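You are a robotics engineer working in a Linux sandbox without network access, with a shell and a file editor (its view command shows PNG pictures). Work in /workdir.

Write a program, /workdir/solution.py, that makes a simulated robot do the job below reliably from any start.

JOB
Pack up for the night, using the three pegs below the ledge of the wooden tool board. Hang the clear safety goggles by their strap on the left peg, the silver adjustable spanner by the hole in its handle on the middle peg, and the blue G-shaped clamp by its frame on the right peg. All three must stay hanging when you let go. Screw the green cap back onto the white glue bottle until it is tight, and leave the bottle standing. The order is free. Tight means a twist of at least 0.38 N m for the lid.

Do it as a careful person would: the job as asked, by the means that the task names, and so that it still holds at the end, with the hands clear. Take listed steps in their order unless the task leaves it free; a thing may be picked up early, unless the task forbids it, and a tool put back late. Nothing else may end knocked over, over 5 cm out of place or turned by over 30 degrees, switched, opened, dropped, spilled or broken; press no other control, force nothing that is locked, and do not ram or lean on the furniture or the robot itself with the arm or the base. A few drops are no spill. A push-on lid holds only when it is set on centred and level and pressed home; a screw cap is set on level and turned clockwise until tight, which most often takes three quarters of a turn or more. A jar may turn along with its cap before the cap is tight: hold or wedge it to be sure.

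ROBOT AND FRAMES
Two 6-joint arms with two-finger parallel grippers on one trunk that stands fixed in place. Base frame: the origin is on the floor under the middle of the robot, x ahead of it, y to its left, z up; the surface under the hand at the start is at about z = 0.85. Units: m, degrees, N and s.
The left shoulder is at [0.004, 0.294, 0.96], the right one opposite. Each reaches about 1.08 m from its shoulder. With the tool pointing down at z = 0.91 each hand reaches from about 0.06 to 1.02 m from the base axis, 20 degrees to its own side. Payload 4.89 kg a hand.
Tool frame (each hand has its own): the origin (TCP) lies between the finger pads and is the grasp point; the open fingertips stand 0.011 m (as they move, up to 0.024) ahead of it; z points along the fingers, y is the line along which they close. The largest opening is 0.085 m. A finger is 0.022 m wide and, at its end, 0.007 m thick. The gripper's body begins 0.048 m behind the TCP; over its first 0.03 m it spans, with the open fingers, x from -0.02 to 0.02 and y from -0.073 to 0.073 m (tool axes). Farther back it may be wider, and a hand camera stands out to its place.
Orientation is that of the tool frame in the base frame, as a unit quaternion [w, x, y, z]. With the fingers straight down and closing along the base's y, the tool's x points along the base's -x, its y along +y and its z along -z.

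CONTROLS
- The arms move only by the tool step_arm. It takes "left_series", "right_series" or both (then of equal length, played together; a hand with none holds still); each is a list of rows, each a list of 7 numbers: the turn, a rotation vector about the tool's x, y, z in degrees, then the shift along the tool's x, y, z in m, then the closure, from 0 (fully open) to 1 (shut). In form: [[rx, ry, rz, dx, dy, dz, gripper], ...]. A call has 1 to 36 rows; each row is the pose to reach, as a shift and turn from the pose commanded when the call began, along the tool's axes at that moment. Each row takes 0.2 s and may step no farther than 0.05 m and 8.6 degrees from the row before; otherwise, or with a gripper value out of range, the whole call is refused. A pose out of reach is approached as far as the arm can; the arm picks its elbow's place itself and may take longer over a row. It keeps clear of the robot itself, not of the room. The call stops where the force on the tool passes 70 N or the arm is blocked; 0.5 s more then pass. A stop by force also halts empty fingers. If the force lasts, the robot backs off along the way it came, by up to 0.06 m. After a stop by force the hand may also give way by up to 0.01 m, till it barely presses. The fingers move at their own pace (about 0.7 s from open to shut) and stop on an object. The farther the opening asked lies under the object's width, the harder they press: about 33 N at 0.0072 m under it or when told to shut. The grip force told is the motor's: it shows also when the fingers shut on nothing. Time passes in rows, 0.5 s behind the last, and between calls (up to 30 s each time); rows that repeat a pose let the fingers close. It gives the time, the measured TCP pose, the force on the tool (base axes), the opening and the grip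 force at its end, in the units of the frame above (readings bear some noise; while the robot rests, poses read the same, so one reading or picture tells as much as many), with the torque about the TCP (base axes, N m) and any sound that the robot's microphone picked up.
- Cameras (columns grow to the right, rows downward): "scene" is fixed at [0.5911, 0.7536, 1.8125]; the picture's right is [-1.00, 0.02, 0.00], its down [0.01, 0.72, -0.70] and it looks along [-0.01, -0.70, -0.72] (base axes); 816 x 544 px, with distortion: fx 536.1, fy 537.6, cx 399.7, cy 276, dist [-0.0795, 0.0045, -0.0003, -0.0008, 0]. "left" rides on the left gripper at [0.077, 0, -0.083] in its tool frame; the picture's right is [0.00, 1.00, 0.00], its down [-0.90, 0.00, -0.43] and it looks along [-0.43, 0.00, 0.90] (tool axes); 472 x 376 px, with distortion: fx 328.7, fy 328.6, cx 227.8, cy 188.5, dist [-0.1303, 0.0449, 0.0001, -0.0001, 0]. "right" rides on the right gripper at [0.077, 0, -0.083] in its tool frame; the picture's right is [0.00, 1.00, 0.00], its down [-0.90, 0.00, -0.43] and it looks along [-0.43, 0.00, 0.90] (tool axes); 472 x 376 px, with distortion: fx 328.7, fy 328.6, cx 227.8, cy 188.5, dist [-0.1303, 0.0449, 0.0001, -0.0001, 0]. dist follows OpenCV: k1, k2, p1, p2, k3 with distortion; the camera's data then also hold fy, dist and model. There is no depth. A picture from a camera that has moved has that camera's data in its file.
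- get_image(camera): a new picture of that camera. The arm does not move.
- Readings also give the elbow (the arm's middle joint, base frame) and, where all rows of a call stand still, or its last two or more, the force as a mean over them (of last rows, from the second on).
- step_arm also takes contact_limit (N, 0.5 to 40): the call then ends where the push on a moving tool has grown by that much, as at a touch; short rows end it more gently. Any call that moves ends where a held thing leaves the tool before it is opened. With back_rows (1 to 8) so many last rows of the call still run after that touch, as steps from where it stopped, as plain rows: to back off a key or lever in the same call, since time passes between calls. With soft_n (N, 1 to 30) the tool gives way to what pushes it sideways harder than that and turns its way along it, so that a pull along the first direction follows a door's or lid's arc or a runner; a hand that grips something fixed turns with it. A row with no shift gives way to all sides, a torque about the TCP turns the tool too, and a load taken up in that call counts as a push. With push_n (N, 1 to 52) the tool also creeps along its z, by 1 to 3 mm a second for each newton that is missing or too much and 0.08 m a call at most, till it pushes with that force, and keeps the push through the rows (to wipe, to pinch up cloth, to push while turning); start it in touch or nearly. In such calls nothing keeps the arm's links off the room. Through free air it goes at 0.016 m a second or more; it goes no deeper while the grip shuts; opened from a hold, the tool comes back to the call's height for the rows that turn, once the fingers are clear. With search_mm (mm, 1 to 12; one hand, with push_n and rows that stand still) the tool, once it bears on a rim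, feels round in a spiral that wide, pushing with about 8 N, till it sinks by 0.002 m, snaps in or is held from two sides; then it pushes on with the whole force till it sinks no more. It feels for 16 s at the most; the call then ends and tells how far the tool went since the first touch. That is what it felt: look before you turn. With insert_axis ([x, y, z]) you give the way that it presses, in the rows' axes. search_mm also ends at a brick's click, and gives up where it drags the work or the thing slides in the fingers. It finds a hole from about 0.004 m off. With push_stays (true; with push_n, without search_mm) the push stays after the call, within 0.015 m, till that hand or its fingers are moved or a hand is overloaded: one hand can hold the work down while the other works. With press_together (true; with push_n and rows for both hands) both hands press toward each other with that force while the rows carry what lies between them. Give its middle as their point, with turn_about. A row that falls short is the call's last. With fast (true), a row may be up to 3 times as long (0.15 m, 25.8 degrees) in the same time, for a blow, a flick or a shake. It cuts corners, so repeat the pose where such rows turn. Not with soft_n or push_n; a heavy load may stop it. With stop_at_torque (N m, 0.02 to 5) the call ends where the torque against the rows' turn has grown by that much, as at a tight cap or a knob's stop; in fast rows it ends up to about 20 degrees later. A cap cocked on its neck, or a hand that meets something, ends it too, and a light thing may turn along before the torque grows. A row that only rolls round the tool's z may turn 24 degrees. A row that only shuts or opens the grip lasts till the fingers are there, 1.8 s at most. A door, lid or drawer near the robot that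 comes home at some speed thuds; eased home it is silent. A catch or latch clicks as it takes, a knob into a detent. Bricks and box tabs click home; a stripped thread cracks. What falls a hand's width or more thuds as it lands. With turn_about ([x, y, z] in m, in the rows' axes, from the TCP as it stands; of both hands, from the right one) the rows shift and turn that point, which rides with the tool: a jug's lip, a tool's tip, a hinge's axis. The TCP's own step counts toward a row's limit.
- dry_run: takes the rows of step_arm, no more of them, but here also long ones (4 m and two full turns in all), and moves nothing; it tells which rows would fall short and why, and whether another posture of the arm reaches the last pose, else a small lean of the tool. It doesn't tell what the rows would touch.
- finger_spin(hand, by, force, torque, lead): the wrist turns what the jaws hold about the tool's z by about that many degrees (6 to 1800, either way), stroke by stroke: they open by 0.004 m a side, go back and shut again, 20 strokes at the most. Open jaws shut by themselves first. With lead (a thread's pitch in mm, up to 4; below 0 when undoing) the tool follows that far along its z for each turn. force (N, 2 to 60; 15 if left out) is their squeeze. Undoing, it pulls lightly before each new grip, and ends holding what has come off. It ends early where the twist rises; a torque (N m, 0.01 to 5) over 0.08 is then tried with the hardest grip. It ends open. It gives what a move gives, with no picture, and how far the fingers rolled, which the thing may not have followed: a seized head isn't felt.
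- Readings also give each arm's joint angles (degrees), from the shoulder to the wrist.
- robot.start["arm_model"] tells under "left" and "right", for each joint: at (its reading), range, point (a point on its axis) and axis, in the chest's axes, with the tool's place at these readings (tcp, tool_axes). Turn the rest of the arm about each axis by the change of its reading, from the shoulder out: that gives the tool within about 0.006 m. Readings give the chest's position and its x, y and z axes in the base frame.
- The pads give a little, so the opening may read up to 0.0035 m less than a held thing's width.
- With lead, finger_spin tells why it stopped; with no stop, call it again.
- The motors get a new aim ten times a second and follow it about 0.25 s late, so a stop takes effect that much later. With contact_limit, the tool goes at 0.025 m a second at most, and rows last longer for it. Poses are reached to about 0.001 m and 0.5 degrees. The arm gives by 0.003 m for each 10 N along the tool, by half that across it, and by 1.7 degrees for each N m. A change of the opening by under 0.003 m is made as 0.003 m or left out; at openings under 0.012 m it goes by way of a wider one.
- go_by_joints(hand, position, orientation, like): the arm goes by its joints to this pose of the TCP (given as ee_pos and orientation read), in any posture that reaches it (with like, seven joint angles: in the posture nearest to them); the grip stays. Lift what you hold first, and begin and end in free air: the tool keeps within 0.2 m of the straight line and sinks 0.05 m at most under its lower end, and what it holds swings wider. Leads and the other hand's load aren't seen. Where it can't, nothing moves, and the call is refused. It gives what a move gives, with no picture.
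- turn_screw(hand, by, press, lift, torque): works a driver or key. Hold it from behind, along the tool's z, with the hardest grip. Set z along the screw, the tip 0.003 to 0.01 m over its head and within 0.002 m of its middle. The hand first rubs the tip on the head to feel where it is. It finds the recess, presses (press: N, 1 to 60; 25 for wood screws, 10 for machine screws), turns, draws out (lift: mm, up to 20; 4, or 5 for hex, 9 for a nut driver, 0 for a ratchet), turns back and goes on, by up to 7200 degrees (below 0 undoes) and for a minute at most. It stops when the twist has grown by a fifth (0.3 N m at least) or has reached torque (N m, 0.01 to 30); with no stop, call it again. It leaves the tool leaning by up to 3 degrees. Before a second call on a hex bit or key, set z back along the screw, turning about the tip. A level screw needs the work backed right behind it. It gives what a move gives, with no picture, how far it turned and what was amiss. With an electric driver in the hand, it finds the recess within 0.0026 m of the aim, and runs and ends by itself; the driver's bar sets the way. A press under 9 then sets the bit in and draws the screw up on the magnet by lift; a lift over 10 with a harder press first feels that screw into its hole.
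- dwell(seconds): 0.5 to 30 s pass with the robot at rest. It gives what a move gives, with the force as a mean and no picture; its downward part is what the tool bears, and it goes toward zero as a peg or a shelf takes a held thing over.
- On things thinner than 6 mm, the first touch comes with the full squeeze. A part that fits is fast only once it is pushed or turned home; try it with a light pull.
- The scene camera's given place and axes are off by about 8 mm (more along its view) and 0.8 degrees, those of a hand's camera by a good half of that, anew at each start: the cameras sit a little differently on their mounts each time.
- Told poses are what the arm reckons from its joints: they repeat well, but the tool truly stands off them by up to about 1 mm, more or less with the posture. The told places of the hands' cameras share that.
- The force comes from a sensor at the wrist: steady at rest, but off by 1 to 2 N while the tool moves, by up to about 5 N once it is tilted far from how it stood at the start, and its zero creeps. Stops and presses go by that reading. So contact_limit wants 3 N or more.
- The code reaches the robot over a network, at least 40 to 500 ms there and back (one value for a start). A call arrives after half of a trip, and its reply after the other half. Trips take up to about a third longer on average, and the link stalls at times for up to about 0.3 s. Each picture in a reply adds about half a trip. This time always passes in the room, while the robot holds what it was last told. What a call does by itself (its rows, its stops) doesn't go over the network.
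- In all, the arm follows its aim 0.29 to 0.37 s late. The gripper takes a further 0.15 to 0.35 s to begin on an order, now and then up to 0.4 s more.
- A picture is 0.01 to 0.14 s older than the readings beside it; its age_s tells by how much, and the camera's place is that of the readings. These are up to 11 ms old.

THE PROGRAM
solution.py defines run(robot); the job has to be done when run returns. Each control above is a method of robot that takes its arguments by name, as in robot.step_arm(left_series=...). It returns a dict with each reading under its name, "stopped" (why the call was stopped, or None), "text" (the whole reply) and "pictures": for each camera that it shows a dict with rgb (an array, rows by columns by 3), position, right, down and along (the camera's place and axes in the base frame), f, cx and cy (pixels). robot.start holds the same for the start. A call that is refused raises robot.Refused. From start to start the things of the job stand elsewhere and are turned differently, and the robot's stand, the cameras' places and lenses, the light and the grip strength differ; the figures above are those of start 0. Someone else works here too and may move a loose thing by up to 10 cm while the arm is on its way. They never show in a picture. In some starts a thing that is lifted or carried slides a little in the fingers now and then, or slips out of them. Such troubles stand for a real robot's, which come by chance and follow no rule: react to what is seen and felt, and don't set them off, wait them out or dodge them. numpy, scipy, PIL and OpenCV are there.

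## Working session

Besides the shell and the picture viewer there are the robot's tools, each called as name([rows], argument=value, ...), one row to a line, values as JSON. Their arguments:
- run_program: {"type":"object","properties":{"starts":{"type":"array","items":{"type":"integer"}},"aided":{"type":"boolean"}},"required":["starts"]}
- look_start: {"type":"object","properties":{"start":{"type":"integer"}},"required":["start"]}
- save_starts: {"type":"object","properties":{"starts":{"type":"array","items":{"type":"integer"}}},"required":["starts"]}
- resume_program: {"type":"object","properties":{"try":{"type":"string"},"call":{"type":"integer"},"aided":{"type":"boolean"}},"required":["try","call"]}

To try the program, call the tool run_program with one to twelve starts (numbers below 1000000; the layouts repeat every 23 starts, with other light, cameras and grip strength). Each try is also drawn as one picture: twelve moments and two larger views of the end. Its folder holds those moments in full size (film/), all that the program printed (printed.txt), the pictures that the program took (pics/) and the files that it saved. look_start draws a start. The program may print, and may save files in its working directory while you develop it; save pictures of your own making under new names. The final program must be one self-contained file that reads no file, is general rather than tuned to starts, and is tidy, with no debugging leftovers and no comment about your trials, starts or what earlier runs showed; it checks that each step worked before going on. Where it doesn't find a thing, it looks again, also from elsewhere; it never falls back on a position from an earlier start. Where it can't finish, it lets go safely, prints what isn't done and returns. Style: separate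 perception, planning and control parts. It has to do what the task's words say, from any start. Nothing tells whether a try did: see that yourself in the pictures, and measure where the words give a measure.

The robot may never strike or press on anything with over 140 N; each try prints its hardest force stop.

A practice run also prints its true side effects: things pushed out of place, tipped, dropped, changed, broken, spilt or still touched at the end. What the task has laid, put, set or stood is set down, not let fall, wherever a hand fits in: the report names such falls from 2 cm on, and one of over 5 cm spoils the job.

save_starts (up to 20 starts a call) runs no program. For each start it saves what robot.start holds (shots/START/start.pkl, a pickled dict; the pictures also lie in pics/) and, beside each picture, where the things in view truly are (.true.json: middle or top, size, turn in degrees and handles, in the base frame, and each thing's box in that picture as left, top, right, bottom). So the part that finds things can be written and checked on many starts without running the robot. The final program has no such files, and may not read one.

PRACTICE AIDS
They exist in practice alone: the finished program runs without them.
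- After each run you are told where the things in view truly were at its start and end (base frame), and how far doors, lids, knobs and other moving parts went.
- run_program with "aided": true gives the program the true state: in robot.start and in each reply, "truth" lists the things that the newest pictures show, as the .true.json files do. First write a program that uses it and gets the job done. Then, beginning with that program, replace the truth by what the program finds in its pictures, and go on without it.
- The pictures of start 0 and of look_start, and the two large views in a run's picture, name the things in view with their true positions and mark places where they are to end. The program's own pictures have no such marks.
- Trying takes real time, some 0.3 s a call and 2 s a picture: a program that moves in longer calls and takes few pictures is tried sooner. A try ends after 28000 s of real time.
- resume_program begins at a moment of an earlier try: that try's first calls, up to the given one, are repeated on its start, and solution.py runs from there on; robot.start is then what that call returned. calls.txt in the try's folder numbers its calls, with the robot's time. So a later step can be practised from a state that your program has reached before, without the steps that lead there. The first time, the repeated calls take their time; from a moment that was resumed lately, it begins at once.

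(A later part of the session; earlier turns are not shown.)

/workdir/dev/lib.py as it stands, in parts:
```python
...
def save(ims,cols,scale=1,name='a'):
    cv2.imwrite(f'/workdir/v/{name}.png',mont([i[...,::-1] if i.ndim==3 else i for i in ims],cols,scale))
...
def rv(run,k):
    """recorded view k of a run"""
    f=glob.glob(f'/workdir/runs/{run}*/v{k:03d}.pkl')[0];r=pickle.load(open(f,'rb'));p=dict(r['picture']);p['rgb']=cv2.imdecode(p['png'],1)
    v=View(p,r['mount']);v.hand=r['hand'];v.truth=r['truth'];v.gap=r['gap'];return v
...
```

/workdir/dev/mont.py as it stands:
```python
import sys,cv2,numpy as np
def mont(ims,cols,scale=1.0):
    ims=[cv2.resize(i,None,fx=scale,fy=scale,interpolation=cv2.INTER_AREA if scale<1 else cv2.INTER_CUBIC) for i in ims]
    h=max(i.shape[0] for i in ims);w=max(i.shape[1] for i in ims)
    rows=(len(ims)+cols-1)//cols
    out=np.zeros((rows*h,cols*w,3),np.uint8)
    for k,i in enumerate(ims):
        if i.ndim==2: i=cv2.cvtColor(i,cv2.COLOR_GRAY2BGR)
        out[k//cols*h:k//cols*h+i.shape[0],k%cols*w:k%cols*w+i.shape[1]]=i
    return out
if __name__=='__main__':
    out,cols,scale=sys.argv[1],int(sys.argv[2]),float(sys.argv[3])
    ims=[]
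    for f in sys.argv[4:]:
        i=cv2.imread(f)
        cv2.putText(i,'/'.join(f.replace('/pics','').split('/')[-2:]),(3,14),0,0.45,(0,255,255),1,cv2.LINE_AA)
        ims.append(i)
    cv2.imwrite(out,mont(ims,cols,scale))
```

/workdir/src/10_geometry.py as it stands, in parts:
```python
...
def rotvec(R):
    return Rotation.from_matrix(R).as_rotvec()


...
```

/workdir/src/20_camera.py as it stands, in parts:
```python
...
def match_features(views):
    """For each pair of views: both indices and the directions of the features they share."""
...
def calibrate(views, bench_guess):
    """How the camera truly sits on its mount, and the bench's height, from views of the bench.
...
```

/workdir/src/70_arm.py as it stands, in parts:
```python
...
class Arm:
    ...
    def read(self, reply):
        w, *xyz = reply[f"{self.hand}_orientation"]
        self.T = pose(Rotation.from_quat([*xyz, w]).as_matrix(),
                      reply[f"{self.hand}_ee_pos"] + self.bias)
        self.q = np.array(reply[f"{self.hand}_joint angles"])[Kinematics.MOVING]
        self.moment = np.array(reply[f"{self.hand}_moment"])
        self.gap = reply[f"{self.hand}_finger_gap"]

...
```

```bash
cd /workdir && cat src/20_camera.py && cat runs/016_start130/printed.txt | head -40
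```

```text
# ======================================================================================
# Perception: cameras
# ======================================================================================

# Where a hand's camera is meant to sit on its gripper; each real one sits a little off.
CAMERA_ON_TOOL = frame([-0.43, 0, 0.903], Y, [0.077, 0, -0.083])
FINGER_ROW = 245                # the hand's own fingers fill the picture below this row


class View:
    """One picture of a hand's camera, with the place it was taken from."""

    def __init__(self, picture, mount):
        self.rgb = picture["rgb"]
        self.K = np.array([[picture["f"], 0, picture["cx"]],
                           [0, picture["fy"], picture["cy"]], [0, 0, 1.0]])
        self.dist = np.array(picture["dist"], float)
        self.told = frame(picture["along"], picture["right"], picture["position"])
        self.tool = self.told @ inverse(CAMERA_ON_TOOL)
        self.mount = mount
        self.images = {}

    def image(self, cue):
        if cue not in self.images:
            self.images[cue] = cue(self)
        return self.images[cue]

    @property
    def T(self):
        return self.told @ self.mount

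    def normalised(self, pixels):
        pixels = np.asarray(pixels, float).reshape(-1, 1, 2)
        flat = cv2.undistortPointsIter(pixels, self.K, self.dist, None, None, (3, 20, 1e-6))
        return np.c_[flat.reshape(-1, 2), np.ones(len(pixels))]

    def rays(self, pixels):
        rays = self.normalised(pixels) @ self.T[:3, :3].T
        return rays / np.linalg.norm(rays, axis=1, keepdims=True)

    def depth(self, points):
        return (np.asarray(points) - self.T[:3, 3]) @ self.T[:3, 2]

    def project(self, points):
        """The pixels of points; those behind or far beside the camera land off the picture."""
        local = apply(inverse(self.T), points)
        flat = local[..., :2] / np.maximum(local[..., 2:], 1e-4)
        r2 = np.minimum((flat * flat).sum(-1, keepdims=True), 2.0)
        bend = 1 + r2 * (self.dist[0] + r2 * (self.dist[1] + r2 * self.dist[4]))
        return flat * bend * np.diag(self.K)[:2] + self.K[:2, 2]

    def shows(self, points):
        pixels = self.project(points)
        return ((pixels > 2) & (pixels < [self.rgb.shape[1] - 3, FINGER_ROW])).all(-1)

    def on_plane(self, pixels, point, normal=Z):
        rays, origin = self.rays(pixels), self.T[:3, 3]
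        return origin + rays * (((point - origin) @ normal) / (rays @ normal))[:, None]

    def sample(self, image, points):
        """The values of an image of this view where it shows the points."""
        pixels = self.project(points).astype(np.float32)
        grid = pixels.reshape(-1, pixels.shape[-2], 2)
        values = cv2.remap(image, grid, None, cv2.INTER_LINEAR, borderMode=cv2.BORDER_REPLICATE)
        return values.reshape(pixels.shape[:-1] + image.shape[2:])


def triangulate(views, pixels):
    """The point seen at the pixels, and its worst miss in pixels."""
    A, b = np.zeros((3, 3)), np.zeros(3)
    for view, pixel in zip(views, pixels):
        ray = view.rays(pixel)[0]
        across = np.eye(3) - np.outer(ray, ray)
        A, b = A + across, b + across @ view.T[:3, 3]
    point = np.linalg.lstsq(A, b, rcond=None)[0]
    return point, max(np.linalg.norm(v.project(point) - p) for v, p in zip(views, pixels))


def match_features(views):
    """For each pair of views: both indices and the directions of the features they share."""
    sift = cv2.SIFT_create(2000, contrastThreshold=0.01, enable_precise_upscale=True)
    found = []
    for view in views:
        points, codes = sift.detectAndCompute(cv2.cvtColor(view.rgb, cv2.COLOR_RGB2GRAY), None)
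        found.append((view.normalised([p.pt for p in points]), codes))
    pairs = []
    for i, j in itertools.combinations(range(len(views)), 2):
        nearest = cv2.BFMatcher().knnMatch(found[i][1], found[j][1], k=2)
        good = [a for a, b in nearest if a.distance < 0.8 * b.distance]
        pairs.append((i, j, found[i][0][[m.queryIdx for m in good]],
                      found[j][0][[m.trainIdx for m in good]]))
    return pairs


def calibrate(views, bench_guess):
    """How the camera truly sits on its mount, and the bench's height, from views of the bench.

    Marks on the bench that several views share have to land on one spot of its plane.
    """
    pairs = match_features(views)

    def misses(v, pairs):
        cameras = [view.told @ small_pose(v) for view in views]

        def spots(k, directions):
            rays, origin = directions @ cameras[k][:3, :3].T, cameras[k][:3, 3]
            return origin[:2] + rays[:, :2] * (bench_guess + v[6] - origin[2]) / rays[:, 2:]

        return [spots(i, a) - spots(j, b) for i, j, a, b in pairs]

    v = np.zeros(7)
    for limit in (0.04, 0.012, 0.005, 0.003, 0.002):
        keep = [np.linalg.norm(m, axis=1) < limit for m in misses(v, pairs)]
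        used = [(i, j, a[k], b[k]) for (i, j, a, b), k in zip(pairs, keep)]
        v = optimize.least_squares(
            lambda v: np.r_[np.concatenate(misses(v, used)).ravel(), 0.05 * v], v,
            loss="cauchy", f_scale=limit / 4, x_scale=0.005).x
    if sum(k.sum() for k in keep) < 60:
        raise Setback("too few marks on the bench to calibrate the camera")
    return small_pose(v), bench_guess + v[6]
c70 t138 v30 SETBACK the fingers did not come down on the bench round the goggles
c83 t164 v33 SETBACK the fingers did not come down on the bench round the goggles
c96 t190 v36 SETBACK the fingers did not come down on the bench round the goggles
c109 t215 v39 SETBACK the fingers did not come down on the bench round the goggles
c122 t241 v42 SETBACK the fingers did not come down on the bench round the goggles
c135 t267 v45 SETBACK the fingers did not come down on the bench round the goggles
c173 t328 v61 SETBACK the spanner is nowhere to be seen
c211 t395 v77 SETBACK the spanner is nowhere to be seen
c249 t463 v93 SETBACK the spanner is nowhere to be seen
c287 t532 v109 SETBACK the spanner is nowhere to be seen
c325 t598 v125 SETBACK the spanner is nowhere to be seen
c363 t666 v141 SETBACK the spanner is nowhere to be seen
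c376 t694 v145 SETBACK the fingers did not come down on the bench round the clamp
c388 t712 v148 SETBACK the fingers did not come down on the bench round the clamp
c402 t732 v152 SETBACK the fingers did not come down on the bench round the clamp
c416 t751 v156 SETBACK the fingers did not come down on the bench round the clamp
c430 t772 v160 SETBACK the fingers did not come down on the bench round the clamp
c444 t792 v164 SETBACK the fingers did not come down on the bench round the clamp
c476 t838 v176 SETBACK the fingers did not come down on the bench round the cap
c490 t860 v180 SETBACK the fingers did not come down on the bench round the cap
c504 t881 v184 SETBACK the fingers did not come down on the bench round the cap
c518 t902 v188 SETBACK the fingers did not come down on the bench round the cap
c532 t924 v192 SETBACK the fingers did not come down on the bench round the cap
c546 t945 v196 SETBACK the fingers did not come down on the bench round the cap
Not done: hanging the goggles: the fingers did not come down on the bench round the goggles; hanging the spanner: the spanner is nowhere to be seen; hanging the clamp: the fingers did not come down on the bench round the clamp; closing the bottle: the fingers did not come down on the bench round the cap
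```

```bash
cd /workdir && cat dev/lib.py && cat src/80_job.py
```

```text
import glob,pickle,sys,json,os,time
sys.path.insert(0,'/workdir/dev')
from mont import mont
for f in sorted(glob.glob('/workdir/src/[0-9]*.py')): exec(compile(open(f).read(),f,'exec'))
np.set_printoptions(precision=4,suppress=True,linewidth=200)
def load(path):
    r=pickle.load(open(path,'rb'));return View(list(r['pictures'].values())[0],r.get('mount',np.eye(4)))
SURV=[0,1,2,3,5,7,9,10,14,16,17,22]
def truth(s):
    out={}
    for c in ('scene','left','right'):
        for o in json.load(open(f'/workdir/shots/{s%23}/pics/000_{c}.true.json'))['things']: out[o['name']]=o
    return out
def save(ims,cols,scale=1,name='a'):
    cv2.imwrite(f'/workdir/v/{name}.png',mont([i[...,::-1] if i.ndim==3 else i for i in ims],cols,scale))
CAL=pickle.load(open('/workdir/dev/calib006.pkl','rb'))
def sviews(s,kind='b',hands=HANDS):
    out=[]
    for h in hands:
        for f in sorted(glob.glob(f'/workdir/runs/006_start{s}/{h}_{kind}?.pkl')):
            v=load(f);v.mount=CAL[(s,h)][0];out.append(v)
    return out
def true_pose(t,name):
    if name=='cap':
        o=t.get('lid');return None if o is None or o['centre'][2]>0.87 else pose(p=[*o['centre'][:2],0.85])
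    o=t[{'spanner':'adjustable spanner','clamp':'g clamp','goggles':'safety goggles','bottle':'glue bottle'}[name]]
    O=pose(rot(Z,o['yaw']),[*o['centre'][:2],0.85])
    return O@{'spanner':pose(rot(Z,180),[-0.093,0,0.005]),'clamp':pose(p=[0.0685,0.0105,0.01]),'goggles':pose(rot(Z,90),[0,0.07,0.01]),'bottle':np.eye(4)}[name]
def err(T,G):
    if G is None: return '-'
    D=inverse(G)@T;return '%5.1f %5.1f %5.1f %6.1f'%(*(D[:3,3]*1000),np.degrees(np.arctan2(D[1,0],D[0,0])))
def room_shift(s):
    st=pickle.load(open(f'/workdir/shots/{s%23}/start.pkl','rb'));t=truth(s)
    for n,y in (('left',.25),('middle',0),('right',-.25)):
        if n+' peg' in t:
            m=t[n+' peg'].get('top',t[n+' peg'].get('centre'));return round(m[0]-1.01,2),round(m[1]-y,2)
    if 'lid' in t and t['lid']['centre'][2]<0.87: return round(t['lid']['centre'][0]-0.33,2),round(t['lid']['centre'][1]+0.2,2)
    return {4:(0,0)}.get(s%23,(0,0))
def rv(run,k):
    """recorded view k of a run"""
    f=glob.glob(f'/workdir/runs/{run}*/v{k:03d}.pkl')[0];r=pickle.load(open(f,'rb'));p=dict(r['picture']);p['rgb']=cv2.imdecode(p['png'],1)
    v=View(p,r['mount']);v.hand=r['hand'];v.truth=r['truth'];v.gap=r['gap'];return v
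def rposes(run,k=None):
    P=pickle.load(open(glob.glob(f'/workdir/runs/{run}*/poses.pkl')[0],'rb'));return [p for p in P if k is None or p[0]==k]
def draw(v,pts=None,scale=2,col=(255,0,0),im=None):
    if im is None: im=cv2.resize(v.rgb,None,fx=scale,fy=scale,interpolation=cv2.INTER_CUBIC)
    if pts is not None:
        for p in v.project(np.atleast_2d(pts)):
            if np.abs(p).max()<3000: cv2.circle(im,tuple(np.int32(np.round((p+0.5)*scale-0.5))),1,col,-1)
    return im
def crop(v,im,pt,half,scale):
    c=np.int32((v.project(pt)+0.5)*scale);im=cv2.copyMakeBorder(im,half,half,half,half,cv2.BORDER_CONSTANT);c=np.clip(c,0,[im.shape[1]-2*half,im.shape[0]-2*half]);return im[c[1]:c[1]+2*half,c[0]:c[0]+2*half]
def show(run,ks,cols=3,scale=1):
    ims=[]
    for k in ks:
        v=rv(run,k);im=draw(v,None,2)
        for _,what,name,T in rposes(run,k):
            if isinstance(name,str) and name in SHAPES: draw(v,apply(T,SHAPES[name].outline.points),2,im=im)
        cv2.putText(im,str(k),(5,30),0,1,(255,255,0),2);ims.append(im)
    save(ims,cols,scale/2)
TN={'spanner':'adjustable spanner','clamp':'g clamp','goggles':'safety goggles','bottle':'glue bottle','cap':'lid'}
def vtruth(v): return {o['name']:o for o in (v.truth or []) if not(o['name']=='lid' and o['centre'][0]>0.8)}
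def notes(run,what,name):
    return [(k,T) for k,w,n,T in rposes(run) if w==what and isinstance(n,str) and n==name]


# ======================================================================================
# Control: the job
# ======================================================================================

BENCH_GUESS = 0.85
ATTEMPTS = 6
TIGHT, TWIST_AIMED_AT = 0.42, 0.52          # N m; tight is 0.38, and the reading has some noise
SHAPES = {shape.name: shape for shape in (BOTTLE, CAP, GOGGLES, SPANNER, CLAMP)}
LEAST_MATCH = {"bottle": 0.8, "cap": 1.15, "goggles": 0.75, "spanner": 0.92, "clamp": 0.92}
LEAST_OUTLINE = 0.45        # the share of its outline that shows a thing to be in a place
LEAST_HANGING = 0.35        # likewise before the plain board
LEAST_TURN = 150            # a cap that gets stiff sooner than this sits cocked


class Job:
    def __init__(self, robot):
        self.robot = robot  # DEV
        self.refused = robot.Refused
        self.arms = [Arm(robot, hand) for hand in HANDS]
        self.left, self.right = self.arms
        self.survey_offsets = itertools.cycle(0.025 * np.array([0 * X, Y, Z - Y, X, Z - X]))
        self.room = None
        self.lost = {}          # where the things were last known to be that have gone missing
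        self.cap_on = None      # the tool's pose on the cap, once that sits on the neck

    def other(self, arm):
        return self.right if arm is self.left else self.left

    def nearer_first(self, point):
        return self.arms if point[1] > 0 else self.arms[::-1]

    # ---- getting about ----------------------------------------------------------------

    def obstacles(self, arm, but=()):
        return np.r_[self.room.balls(but), self.other(arm).balls()]

    def travel_to_joints(self, arm, goal):
        if np.abs(arm.q - goal).max() > 1:
            arm.follow(plan_route(arm.kinematics, arm.q, goal, arm.carried(),
                                  self.obstacles(arm), self.room))

    def travel(self, arm, T):
        goal = arm.kinematics.reach(T)
        if goal is None:
            raise Setback(f"a pose is out of the {arm.hand} arm's reach")
        self.travel_to_joints(arm, goal)
        arm.move(T)

    def withdraw(self, arm):
        """Bring the hand straight back from the board, or straight up from the bench."""
        ahead = self.room.before_pegs(arm.T[:3, 3])
        if ahead < STAND_OFF - 0.01 and arm.T[2, 2] > -0.7:
            arm.move(shifted(arm.T, (STAND_OFF - ahead) * self.room.pegs[1][:3, 2]), step=0.01)
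        elif arm.T[2, 3] < self.room.bench_z + TRAVEL_HEIGHT - 0.03:
            arm.move(self.room.over(arm.T, TRAVEL_HEIGHT), step=0.02)

    def park(self, arm):
        self.withdraw(arm)
        self.travel_to_joints(arm, PARK)

    def engage(self, arm):
        """Give one arm the bench to itself."""
        self.park(self.other(arm))

    # ---- looking ----------------------------------------------------------------------

    def survey(self):
        """Calibrate both cameras, and find the bench, the pegs and the things."""
        board_views, bench_views, heights = [], [], []
        offset = next(self.survey_offsets)
        self.right.follow(joint_path([self.right.q, PARK]))
        for arm, side in zip(self.arms, (1, -1)):
            board, bench = survey_poses(side, BENCH_GUESS)
            views = []
            for T in board + bench:
                arm.follow(joint_path([arm.q, arm.kinematics.reach(shifted(T, offset))]))
                views.append(arm.look())
            arm.follow(joint_path([arm.q, PARK]))
            arm.mount, height = calibrate(views[len(board):], BENCH_GUESS)
            for view in views:
                view.mount = arm.mount
            board_views += views[:len(board)]
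            bench_views += views[len(board):]
            heights.append(height)
            self.robot.note("mount", arm.hand, arm.mount[:3, 3], height)  # DEV
        self.room = Room(np.mean(heights), find_pegs(board_views))
        self.robot.note("pegs", [p[:3, 3] for p in self.room.pegs])  # DEV
        for name in SHAPES:
            self.recognise(name, bench_views, (0.15, -0.65), (0.7, 0.55))

    def recognise(self, name, views, low, high):
        """Note where the views show a thing between two corners; tells whether they do."""
        sighting = locate(views, SHAPES[name], self.room.bench_z, low, high)
        self.robot.note("found", name, sighting.score, sighting.shape.flipped, T=sighting.T)  # DEV
        if sighting.score > LEAST_MATCH[name]:
            self.room.things[name] = sighting
        return sighting.score > LEAST_MATCH[name]

    def view_from_above(self, arms, point, height):
        """A view down on a point, by the first of the arms that can get there."""
        for arm in arms:
            upright = arm.T[2, 2] < -0.9
            own = [np.degrees(np.arctan2(arm.T[1, 0], arm.T[0, 0]))] if upright else []
            for yaw in own + [180, 135, 225]:
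                goal = arm.kinematics.reach(looking_down(point, height, yaw))
                if goal is not None:
                    self.engage(arm)
                    self.withdraw(arm)
                    self.travel_to_joints(arm, goal)
                    return arm.look()
        return None

    def look_for(self, name):
        """Find a thing anew: round where it was, and failing that all over the bench."""
        if name in self.room.things:
            self.lost[name] = self.room.things[name].middle
        around = self.lost.get(name)
        areas = [] if around is None else [(around[:2] - 0.22, around[:2] + 0.22, [
            around[:2] + offset for offset in ((0.07, 0.06), (-0.07, 0.0), (0.03, -0.08))])]
        back = self.room.pegs[1][0, 3]
        for near, far in ((back - 0.78, back - 0.35), (back - 0.45, back + 0.05)):
            areas.append(((near, -0.7), (far, 0.65), [
                (near + depth, y) for y in (0.4, 0.15, -0.15, -0.4) for depth in (0.12, 0.27)]))
        for low, high, spots in areas:
            views = [self.view_from_above(self.nearer_first(spot if len(spots) > 3 else around),
                                          np.r_[spot, self.room.bench_z], 0.45) for spot in spots]
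            if any(views) and self.recognise(name, [view for view in views if view], low, high):
                return
        self.room.things.pop(name, None)
        raise Setback(f"the {name} is nowhere to be seen")

    def still_there(self, name, view):
        """Measure a thing afresh in a view; tells whether it is about where it was."""
        before = self.room.things[name]
        now = measure_on_bench([view], before)
        self.robot.note("still", name, now.score, np.linalg.norm(now.middle - before.middle), T=now.T)  # DEV
        if now.score < LEAST_OUTLINE or np.linalg.norm(now.middle - before.middle) > 0.012:
            return False
        self.room.things[name] = now
        return True

    def check_bottle(self, arms):
        """Make sure where the bottle stands: it is tall, and easily knocked over."""
        for _ in range(3):
            if "bottle" in self.room.things:
                neck = apply(self.room.things["bottle"].T, [0, 0, NECK_HEIGHT])
                view = self.view_from_above(arms, neck, 0.21)
                if view and self.still_there("bottle", view):
                    return
            self.look_for("bottle")
        raise Setback("the bottle's neck is not to be seen")

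    # ---- picking up and putting back --------------------------------------------------

    def choose_grasp(self, name, arms):
        """The arm for a thing, with the clearance and the grasp that plan_pick gives it."""
        sighting, plans = self.room.things[name], []
        for arm in arms:
            plan = plan_pick(arm.kinematics, arm.mount, sighting, self.room.balls([name]), self.room)
            if plan and (name == "cap" or plan_hang(arm.kinematics, self.room.pegs[HANDLING[name].peg],
                                                    sighting.shape, plan[2]) is not None):
                plans.append((arm, *plan))
                if plan[0] > PICK_MARGIN and np.allclose(plan[1], plan[2]):
                    return plans[-1]
        if not plans:
            raise Setback(f"the {name} lies out of reach")
        return max(plans, key=lambda plan: plan[1])

    def come_down_to(self, name, arms):
        """Bring the open fingers to just above a thing, wherever it is by now."""
        confirmed = False       # it was doubted once, and a new search found it in the same place
        for _ in range(ATTEMPTS):
            if name not in self.room.things:
                self.look_for(name)
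            arm, margin, coming, grasp = self.choose_grasp(name, arms)
            bottle, hand = self.room.things.get("bottle"), self.room.things[name].T @ coming
            if bottle is None or apart(bottle.balls, placed(hand, hand_balls(OPEN))) < 0.12:
                self.check_bottle([arm, self.other(arm)])
                arm, margin, coming, grasp = self.choose_grasp(name, arms)
            self.engage(arm)
            self.robot.note("plan", name, arm.hand, margin, np.allclose(coming, grasp))  # DEV
            T = self.room.things[name].T @ coming
            if margin < PICK_MARGIN and self.make_room(name, T, margin):
                continue
            arm.opening = HANDLING[name].opening
            self.travel(arm, self.room.over(T, TRAVEL_HEIGHT))
            for height in (0.11, 0.03, None):
                if not self.still_there(name, arm.look()) and not confirmed:
                    break
                if height is None:
                    return arm, coming, grasp
                arm.move(shifted(self.room.things[name].T @ coming, height * Z), step=0.02)
            doubted = self.room.things[name]
            self.withdraw(arm)
            self.look_for(name)
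            confirmed = np.linalg.norm(self.room.things[name].middle - doubted.middle) < 0.006
        raise Setback(f"the {name} is never where it was seen")

    def make_room(self, name, T, margin):
        """Set the bottle aside if it is in the way of a grasp at T; tells whether it was."""
        turns = range(0, 91, 15) if SHAPES[name].round else [0]
        blocked = np.concatenate([placed(shifted(T @ pose(rot(Z, turn)), lift * Z),
                                         hand_balls(HANDLING[name].opening))
                                  for turn in turns for lift in (0, 0.03, 0.06)])
        bottle = self.room.things["bottle"]
        if apart(blocked, bottle.balls) < PICK_MARGIN + 0.002:
            self.move_bottle(plan_bottle_place(self.room, blocked))
            return True
        if margin < 0:
            raise Setback(f"there is no room for the fingers round the {name}")
        return False

    def pick_up(self, name, arms):
        arm, coming, grasp = self.come_down_to(name, arms)
        sighting, how = self.room.things[name], HANDLING[name]
        T = sighting.T @ coming
        touched = arm.feel(shifted(T, 0.004 * Z), step=0.003) or arm.feel(shifted(T, -0.006 * Z))
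        self.robot.note("touch", name, touched, arm.T[:3, 3] - T[:3, 3])  # DEV
        if not touched or arm.T[2, 3] > T[2, 3] + 0.006:
            self.room.barred.append(T)
            raise Setback(f"the fingers did not come down on the bench round the {name}")
< truncated lines 288-345 >
... or self.pick_up(name, self.nearer_first(self.room.pegs[how.peg][:3, 3]))
        shape = arm.load.shape
        for _ in range(2):
            peg, hung = self.plan_for_load(arm)
            away = shifted(hung, (how.depth + STAND_OFF) * peg[:3, 2]) @ arm.load.grasp
            self.robot.note("hang", name, arm.hand, np.degrees(rotvec((inverse(peg) @ hung)[:3, :3])), arm.kinematics.reach(hung @ arm.load.grasp))  # DEV
            self.travel(arm, shifted(away, 0.02 * peg[:3, 1]))
            before = arm.load.grasp
            self.check_load(arm)
            if gap_between(before, arm.load.grasp)[1] < 2:
                break
        if name == "spanner":
            hung = self.thread_spanner(arm, peg, hung)
        else:
            self.pass_over_peg(arm, peg, hung)
        start = arm.T
        if not arm.feel(shifted(hung @ arm.load.grasp, -0.012 * peg[:3, 0]), force=3.0):
            arm.move(start, step=0.005)
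            raise Setback(f"the peg did not take the {name}")
        hung = arm.T @ inverse(arm.load.grasp)
        self.robot.note("lowered", name, apply(inverse(peg), hung[:3, 3]))  # DEV
        arm.release(how.opening + 0.01)
        arm.move(arm.T @ pose(p=[0, 0, -0.045]), step=0.006)
        arm.move(shifted(arm.T, 0.15 * peg[:3, 2] - 0.01 * Z))
        self.check_hanging(arm, shape, hung, peg)

    def pass_over_peg(self, arm, peg, hung):
        """Pass a wide opening over the peg."""
        shape, grasp = arm.load.shape, arm.load.grasp
        T = hung @ pose(p=-entry_point(shape)) @ grasp
        arm.move(shifted(T, (HANDLING[shape.name].depth + 0.03) * peg[:3, 2]), step=0.02)
        self.check_load(arm)
        T = hung @ pose(p=-entry_point(shape)) @ arm.load.grasp
        arm.move(shifted(T, (HANDLING[shape.name].depth + 0.02) * peg[:3, 2]), step=0.01)
        if arm.feel(T, step=0.002) and gap_between(arm.T, T)[0] > 0.01:
            raise Setback(f"the {shape.name} met something on the way onto the peg")
        arm.move(shifted(arm.T, hung[:3, :3] @ (entry_point(shape) * [0.6, 1, 1])), step=0.004)

    def thread_spanner(self, arm, peg, hung):
        """Thread the spanner's hole, which is hardly wider than the peg; returns its pose there."""
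        depth, out = HANDLING["spanner"].depth, peg[:3, 2]
        for nudge in ((0, 0), (0, 0), (0.0007, 0), (-0.0007, 0), (0, 0.0007), (0, -0.0007)):
            views = []
            for side in (1, -1):
                beside = shifted(hung, (depth + 0.03) * out + 0.028 * side * peg[:3, 1])
                arm.move(beside @ arm.load.grasp)
                views.append(self.check_load(arm))
            tip = measure_peg(views, peg)
            self.robot.note("thread", tip[:3, 3] - peg[:3, 3])  # DEV
            start = pose(hung[:3, :3], apply(tip, [*nudge, 0.011])) @ arm.load.grasp
            arm.move(start, step=0.012)
            arm.look()
            for _ in range(2):
                miss = apply(inverse(tip), (arm.T @ inverse(arm.load.grasp))[:3, 3])[:2] - nudge
                self.robot.note("miss", miss)  # DEV
                if np.linalg.norm(miss) > 0.0005:
                    arm.move(start)
            blocked = (arm.feel(shifted(start, -0.018 * out), force=3.0, step=0.001)
                       or arm.feel(shifted(start, -(0.011 + depth) * out), step=0.002))
            went = (start[:3, 3] - arm.T[:3, 3]) @ out - 0.011
            self.robot.note("went", blocked, went, apply(inverse(tip), (arm.T @ inverse(arm.load.grasp))[:3, 3]))  # DEV
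            if went > 0.6 * depth:
                return arm.T @ inverse(arm.load.grasp)
            arm.move(shifted(arm.T, (went + 0.025) * out), step=0.004)
        raise Setback("the spanner's hole would not go onto the peg")

    def check_hanging(self, arm, shape, hung, peg):
        how = HANDLING[shape.name]
        natural = pose(peg[:3, :3] @ rot(Y, -PEG_RISE) @ rot(Z, -how.roll if shape.flipped else how.roll),
                       hung[:3, 3])
        for sideways in (0, 0.04, -0.08):
            arm.move(shifted(arm.T, sideways * peg[:3, 1]))
            arm.wait(1.5)
            T, share = measure_hanging(arm.look(), shape, natural)
            self.robot.note("hanging", shape.name, share, apply(inverse(peg), T[:3, 3]), T=T)  # DEV
            if share > LEAST_HANGING and gap_between(T, hung)[0] < 0.025:
                return
        self.lost[shape.name] = peg[:3, 3] + 0.1 * peg[:3, 2]
        raise Setback(f"the {shape.name} did not stay on the peg")

    # ---- the bottle and its cap -------------------------------------------------------

    def grip_bottle(self, *places):
        """Take hold of the bottle with the left hand, while the right one watches it."""
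        holder, watcher = self.left, self.right
        for _ in range(3):
            self.check_bottle([watcher])
            bottle = self.room.things["bottle"]
            before, hold = plan_bottle_hold(holder.kinematics, [bottle.T[:3, 3], *places],
                                            self.obstacles(holder, ["bottle"]), self.room)
            self.robot.note("hold", holder.kinematics.reach(hold))  # DEV
            holder.opening = OPEN
            self.travel(holder, before)
            if not self.still_there("bottle", watcher.look()):
                continue
            hold = shifted(hold, self.room.things["bottle"].T[:3, 3] - bottle.T[:3, 3])
            bottle = self.room.things["bottle"]
            if holder.feel(hold, step=0.004) or not self.still_there("bottle", watcher.look()):
                holder.move(before, step=0.01)
                continue
            holder.grip(0.064)
            holder.take(Load(BOTTLE, inverse(bottle.T) @ holder.T, bottle.T), 0.05)
            self.robot.note("took", "bottle", holder.gap)  # DEV
            del self.room.things["bottle"]
            return
        raise Setback("the bottle is never where it was seen")

    def let_go_of_bottle(self):
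        holder = self.left
        T = holder.T @ inverse(holder.load.grasp)
        self.room.things["bottle"] = Sighting(BOTTLE, pose(p=[*T[:2, 3], self.room.bench_z]))
        holder.release(OPEN)
        holder.move(shifted(holder.T, -0.085 * unit(holder.T[:3, 2] * [1, 1, 0])), step=0.008)
        self.park(holder)

    def move_bottle(self, place):
        self.grip_bottle(place)
        holder = self.left
        there = shifted(holder.T, (place - holder.load.source[:3, 3]) * [1, 1, 0])
        self.robot.note("aside", there[:3, 3] - holder.T[:3, 3])  # DEV
        holder.move(shifted(holder.T, 0.006 * Z), shifted(there, 0.006 * Z), step=0.003)
        holder.feel(shifted(there, -0.004 * Z), force=3.0, step=0.0007)
        self.let_go_of_bottle()

    def find_neck(self, arm):
        """The middle of the held bottle's mouth. Seen from opposite sides, the camera's errors cancel."""
        bottle = Sighting(BOTTLE, self.left.load.source)
        above = bottle.T[:3, 3] + (NECK_HEIGHT + 0.075) * Z
        last = arm.kinematics.limits[5, 0] + 10
        q = arm.kinematics.reach(frame(-Z, -X, above))
        yaw = 180 + q[5] - last
        found = []
        for turn in (180, 0):
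            self.travel(arm, frame(-Z, heading(yaw - turn), above))
            seen = measure_on_bench([arm.look()], bottle)
            self.robot.note("neck", seen.score, T=seen.T)  # DEV
            if seen.score < LEAST_OUTLINE:
                raise Setback("the bottle's neck is not to be seen")
            found.append(apply(seen.T, [0, 0, NECK_HEIGHT]))
        return np.mean(found, 0)

    def seat_cap(self, arm, neck):
        """Set the cap down over the neck, till it rests on the thread."""
        on_rim = frame(-Z, arm.T[:3, 0], neck + arm.load.grasp[2, 3] * Z)
        arm.move(shifted(on_rim, 0.006 * Z), step=0.015)
        arm.move(shifted(on_rim, 0.005 * Z))
        touched = arm.feel(shifted(on_rim, -0.016 * Z), force=5.0)
        self.robot.note("seat", touched, arm.T[:3, 3] - on_rim[:3, 3])  # DEV
        if touched and arm.T[2, 3] > on_rim[2, 3] - 0.006:
            arm.play([arm.T] * 2, push_n=8, search_mm=5)
            self.robot.note("searched", arm.T[:3, 3] - on_rim[:3, 3])  # DEV
        if not touched or arm.T[2, 3] > on_rim[2, 3] - 0.006:
            raise Setback("the cap would not go over the neck")

    def turn_cap(self, arm, degrees, step, **options):
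        """Turn the cap clockwise; returns how far it went, and whether the twist stopped it."""
        before = arm.q[5]
        count = int(np.ceil(abs(degrees) / step))
        stopped = arm.play([arm.T @ pose(rot(Z, degrees * (i + 1) / count)) for i in range(count)],
                           **options)
        return arm.q[5] - before, stopped is not None

    def wrist_room(self, arm):
        return arm.kinematics.limits[5, 1] - arm.q[5]

    def regrip_cap(self, arm, room):
        """Take a new grip that leaves the wrist room to turn; returns the twist read in between."""
        load = arm.load
        arm.release(0.042)
        self.turn_cap(arm, min(self.wrist_room(arm) - room, 0), 20)
        idle = arm.moment[2]
        arm.take(load)
        return idle

    def put_cap_on(self, arm):
        """Set the cap on the held bottle, and run it down the thread till it gets stiff."""
        if not arm.load:
            self.pick_up("cap", [arm])
        if not self.left.load:
            self.grip_bottle()
        self.seat_cap(arm, self.find_neck(arm))
        self.cap_on = arm.T
        turned, stiff = 0, False
        while not stiff and turned < 1200:
            if self.wrist_room(arm) < 30:
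                self.regrip_cap(arm, 300)
            went, stiff = self.turn_cap(arm, min(self.wrist_room(arm) - 3, 160), 8,
                                        push_n=6, stop_at_torque=0.2)
            turned += went
            self.robot.note("turned", turned, stiff, arm.T[:3, 3] - self.cap_on[:3, 3])  # DEV
        if turned < LEAST_TURN or not stiff:
            self.take_cap_off(arm, turned if stiff else 0)
            raise Setback("the cap does not run down the thread")
        self.cap_on = arm.T

    def take_cap_off(self, arm, turned):
        """Turn the cap back, and set it down on the bench to be gripped level again."""
        self.turn_cap(arm, -turned - 5, 8)
        if arm.feel(shifted(arm.T, 0.025 * Z), force=8.0):
            raise Setback("the cap is stuck on the neck")
        self.cap_on = None
        self.withdraw(arm)
        self.let_go_of_bottle()
        self.put_back(arm)

    def take_cap_again(self, arm):
        """Grip the cap where it sits on the neck."""
        T, self.cap_on = self.cap_on, None
        T = frame(-Z, -X, T[:3, 3])
        arm.opening = HANDLING["cap"].opening
        self.travel(arm, shifted(T, 0.07 * Z))
        arm.feel(T, step=0.003)
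        self.lost["cap"] = T[:3, 3]
        arm.take(Load(CAP, grasps(CAP, arm.mount)[0], T))
        self.cap_on = T

    def tighten_cap(self, arm):
        """Turn the cap on in small steps, till the wrist feels that it is tight."""
        idle, twist = self.regrip_cap(arm, 65), 0
        for _ in range(20):
            self.turn_cap(arm, 3, 3)
            twist = max(twist, arm.moment[2] - idle)
            self.robot.note("twist", arm.moment[2] - idle)  # DEV
            if twist > TWIST_AIMED_AT:
                break
        self.turn_cap(arm, -1.5, 2)
        self.robot.note("eased", arm.moment[2] - idle)  # DEV
        if twist < TIGHT:
            raise Setback("the cap does not get tight")

    def close_bottle(self):
        """Screw the cap onto the bottle, which the other hand holds, till it is tight."""
        arm = self.right
        if self.cap_on is None:
            self.put_cap_on(arm)
        else:
            self.take_cap_again(arm)
        self.tighten_cap(arm)
        arm.release(HANDLING["cap"].opening)
        self.withdraw(arm)
        self.let_go_of_bottle()
        self.check_closed(arm)

    def check_closed(self, arm):
        """See that the bottle stands, with the cap on it."""
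        bottle = self.room.things["bottle"].T[:3, 3]
        cap = Sighting(CAP, pose(p=bottle + CLOSED_HEIGHT * Z - CAP_HEIGHT * Z))
        view = self.view_from_above([arm], cap.T[:3, 3], 0.21)
        self.robot.note("closed", view and measure_on_bench([view], cap).score)  # DEV
        if view and measure_on_bench([view], cap).score < LEAST_OUTLINE:
            self.cap_on = None
            raise Setback("the bottle does not stand with the cap on")

    # ---- the whole --------------------------------------------------------------------

    def recover(self):
        """After a setback: forget a load that is gone, and bring the hands into free air."""
        for arm in self.arms[::-1]:
            name = arm.load.shape.name if arm.load else None
            if name and not arm.holds(name):
                self.lost[name] = (arm.T @ inverse(arm.load.grasp))[:3, 3]
                arm.load = None
            elif name == "bottle":
                if self.cap_on is None:
                    self.let_go_of_bottle()
                continue
            elif name == "cap" and self.cap_on is not None:
                arm.load = None
            if not arm.load:
                arm.grip(max(arm.gap + 0.015, 0.04))
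            self.withdraw(arm)

    def empty_hands(self):
        """Set down whatever is still held."""
        if self.left.load and self.left.load.shape is BOTTLE:
            self.let_go_of_bottle()
        for arm in self.arms:
            if arm.load:
                self.put_back(arm)

    def attempt(self, step, *arguments, tidy_up=None):
        """Try a step till it works; returns None then, or else what stands in its way."""
        for count in range(ATTEMPTS):
            try:
                if count and tidy_up:
                    tidy_up()
                return step(*arguments)
            except (Setback, self.refused) as setback:
                reason = str(setback)
                self.robot.note("SETBACK", reason, loud=True)  # DEV
        return reason

    def carry_out(self):
        """Do the job; returns what is left undone, and why."""
        reason = self.attempt(self.survey)
        if reason:
            return [f"nothing is hung and the bottle is open: {reason}"]
        steps = [(f"hanging the {name}", self.hang, name) for name in ("goggles", "spanner", "clamp")]
        undone = []
        for what, *step in steps + [("closing the bottle", self.close_bottle)]:
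            reason = self.attempt(*step, tidy_up=self.recover)
            if reason:
                undone.append(f"{what}: {reason}")
                self.attempt(self.recover)
                self.attempt(self.empty_hands, tidy_up=self.recover)
        for arm in self.arms:
            self.attempt(self.park, arm)
        return undone


def run(robot):
    robot = Recorder(robot)  # DEV
    undone = Job(robot).carry_out()
    print("Not done: " + "; ".join(undone) if undone else "Done.")
```

```bash
cd /workdir && sed -n 200,262p src/80_job.py; cat > dev/t.py <<'E'
exec(open('/workdir/dev/lib.py').read())
vs=[rv('016_start130',k) for k in range(13,19)]+[rv('016_start130',k) for k in range(4,10)]
save([v.rgb for v in vs],4,0.8)
for vv in (vs[:6],vs[6:]):
    pairs=match_features(vv)
    print([(i,j,len(a)) for i,j,a,b in pairs])
    m,h=calibrate(vv,0.85);print(m[:3,3],np.degrees(rotvec(m[:3,:3])),h)
E
python3 dev/t.py
```

```text
    def make_room(self, name, T, margin):
        """Set the bottle aside if it is in the way of a grasp at T; tells whether it was."""
        turns = range(0, 91, 15) if SHAPES[name].round else [0]
        blocked = np.concatenate([placed(shifted(T @ pose(rot(Z, turn)), lift * Z),
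                                         hand_balls(HANDLING[name].opening))
                                  for turn in turns for lift in (0, 0.03, 0.06)])
        bottle = self.room.things["bottle"]
        if apart(blocked, bottle.balls) < PICK_MARGIN + 0.002:
            self.move_bottle(plan_bottle_place(self.room, blocked))
            return True
        if margin < 0:
            raise Setback(f"there is no room for the fingers round the {name}")
        return False

    def pick_up(self, name, arms):
        arm, coming, grasp = self.come_down_to(name, arms)
        sighting, how = self.room.things[name], HANDLING[name]
        T = sighting.T @ coming
        touched = arm.feel(shifted(T, 0.004 * Z), step=0.003) or arm.feel(shifted(T, -0.006 * Z))
        self.robot.note("touch", name, touched, arm.T[:3, 3] - T[:3, 3])  # DEV
        if not touched or arm.T[2, 3] > T[2, 3] + 0.006:
            self.room.barred.append(T)
            raise Setback(f"the fingers did not come down on the bench round the {name}")
        # The fingertips reach further as they shut; they are to end up just clear of the bench.
        rise = fingertips(np.mean(how.widths)) - fingertips(how.opening) + how.ground_gap
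        T = shifted(T, (arm.T[2, 3] + rise - T[2, 3]) * Z)
        arm.move(T)
        if sighting.shape.round:
            # Shutting twice, a quarter turn apart, puts the cap on the tool's axis.
            arm.grip(2 * CAP_RADIUS - 0.001)
            arm.grip(how.opening)
            arm.move(T @ QUARTER_TURN)
            grasp = grasp @ QUARTER_TURN
        grasp = shifted(grasp, rise * Z)
        arm.take(Load(sighting.shape, grasp, arm.T @ inverse(grasp)))
        self.robot.note("took", name, arm.gap, self.robot.last[arm.hand + "_grip_force"])  # DEV
        del self.room.things[name]
        arm.move(shifted(arm.T, 0.03 * Z), step=0.008)
        arm.move(self.room.over(arm.T, CARRY_HEIGHT), step=0.025)
        return arm

    def put_back(self, arm):
        """Set the load down where it was taken from."""
        load, name = arm.load, arm.load.shape.name
        self.withdraw(arm)
        T = load.source @ load.grasp
        self.travel(arm, self.room.over(T, CARRY_HEIGHT))
        arm.move(shifted(T, 0.05 * Z))
        arm.feel(shifted(T, -0.004 * Z), step=0.002)
        arm.release(HANDLING[name].opening)
        self.room.things[name] = Sighting(load.shape, load.source)
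        self.withdraw(arm)

    # ---- hanging ----------------------------------------------------------------------

    def check_load(self, arm):
        """See how the load lies in the fingers by now; returns the view."""
        view = arm.look()
        grasp, share = measure_in_hand(view, arm.load.shape, arm.load.grasp)
        D = inverse(arm.load.grasp) @ grasp  # DEV
        self.robot.note("inhand", arm.load.shape.name, share, D[:3, 3], np.degrees(rotvec(D[:3, :3])), arm.gap, T=view.tool @ inverse(grasp))  # DEV
        if share < LEAST_OUTLINE:
[(0, 1, 110), (0, 2, 87), (0, 3, 78), (0, 4, 96), (0, 5, 86), (1, 2, 56), (1, 3, 86), (1, 4, 91), (1, 5, 96), (2, 3, 77), (2, 4, 79), (2, 5, 88), (3, 4, 162), (3, 5, 106), (4, 5, 123)]
[-0.0006  0.0028 -0.0048] [-0.6066 -0.1529  0.1199] 0.8718660259522301
[(0, 1, 260), (0, 2, 91), (0, 3, 155), (0, 4, 141), (0, 5, 195), (1, 2, 145), (1, 3, 281), (1, 4, 230), (1, 5, 365), (2, 3, 156), (2, 4, 130), (2, 5, 120), (3, 4, 298), (3, 5, 185), (4, 5, 242)]
[ 0.0087 -0.0048  0.0024] [-0.2122  0.1193  0.368 ] 0.8491882156664319
```

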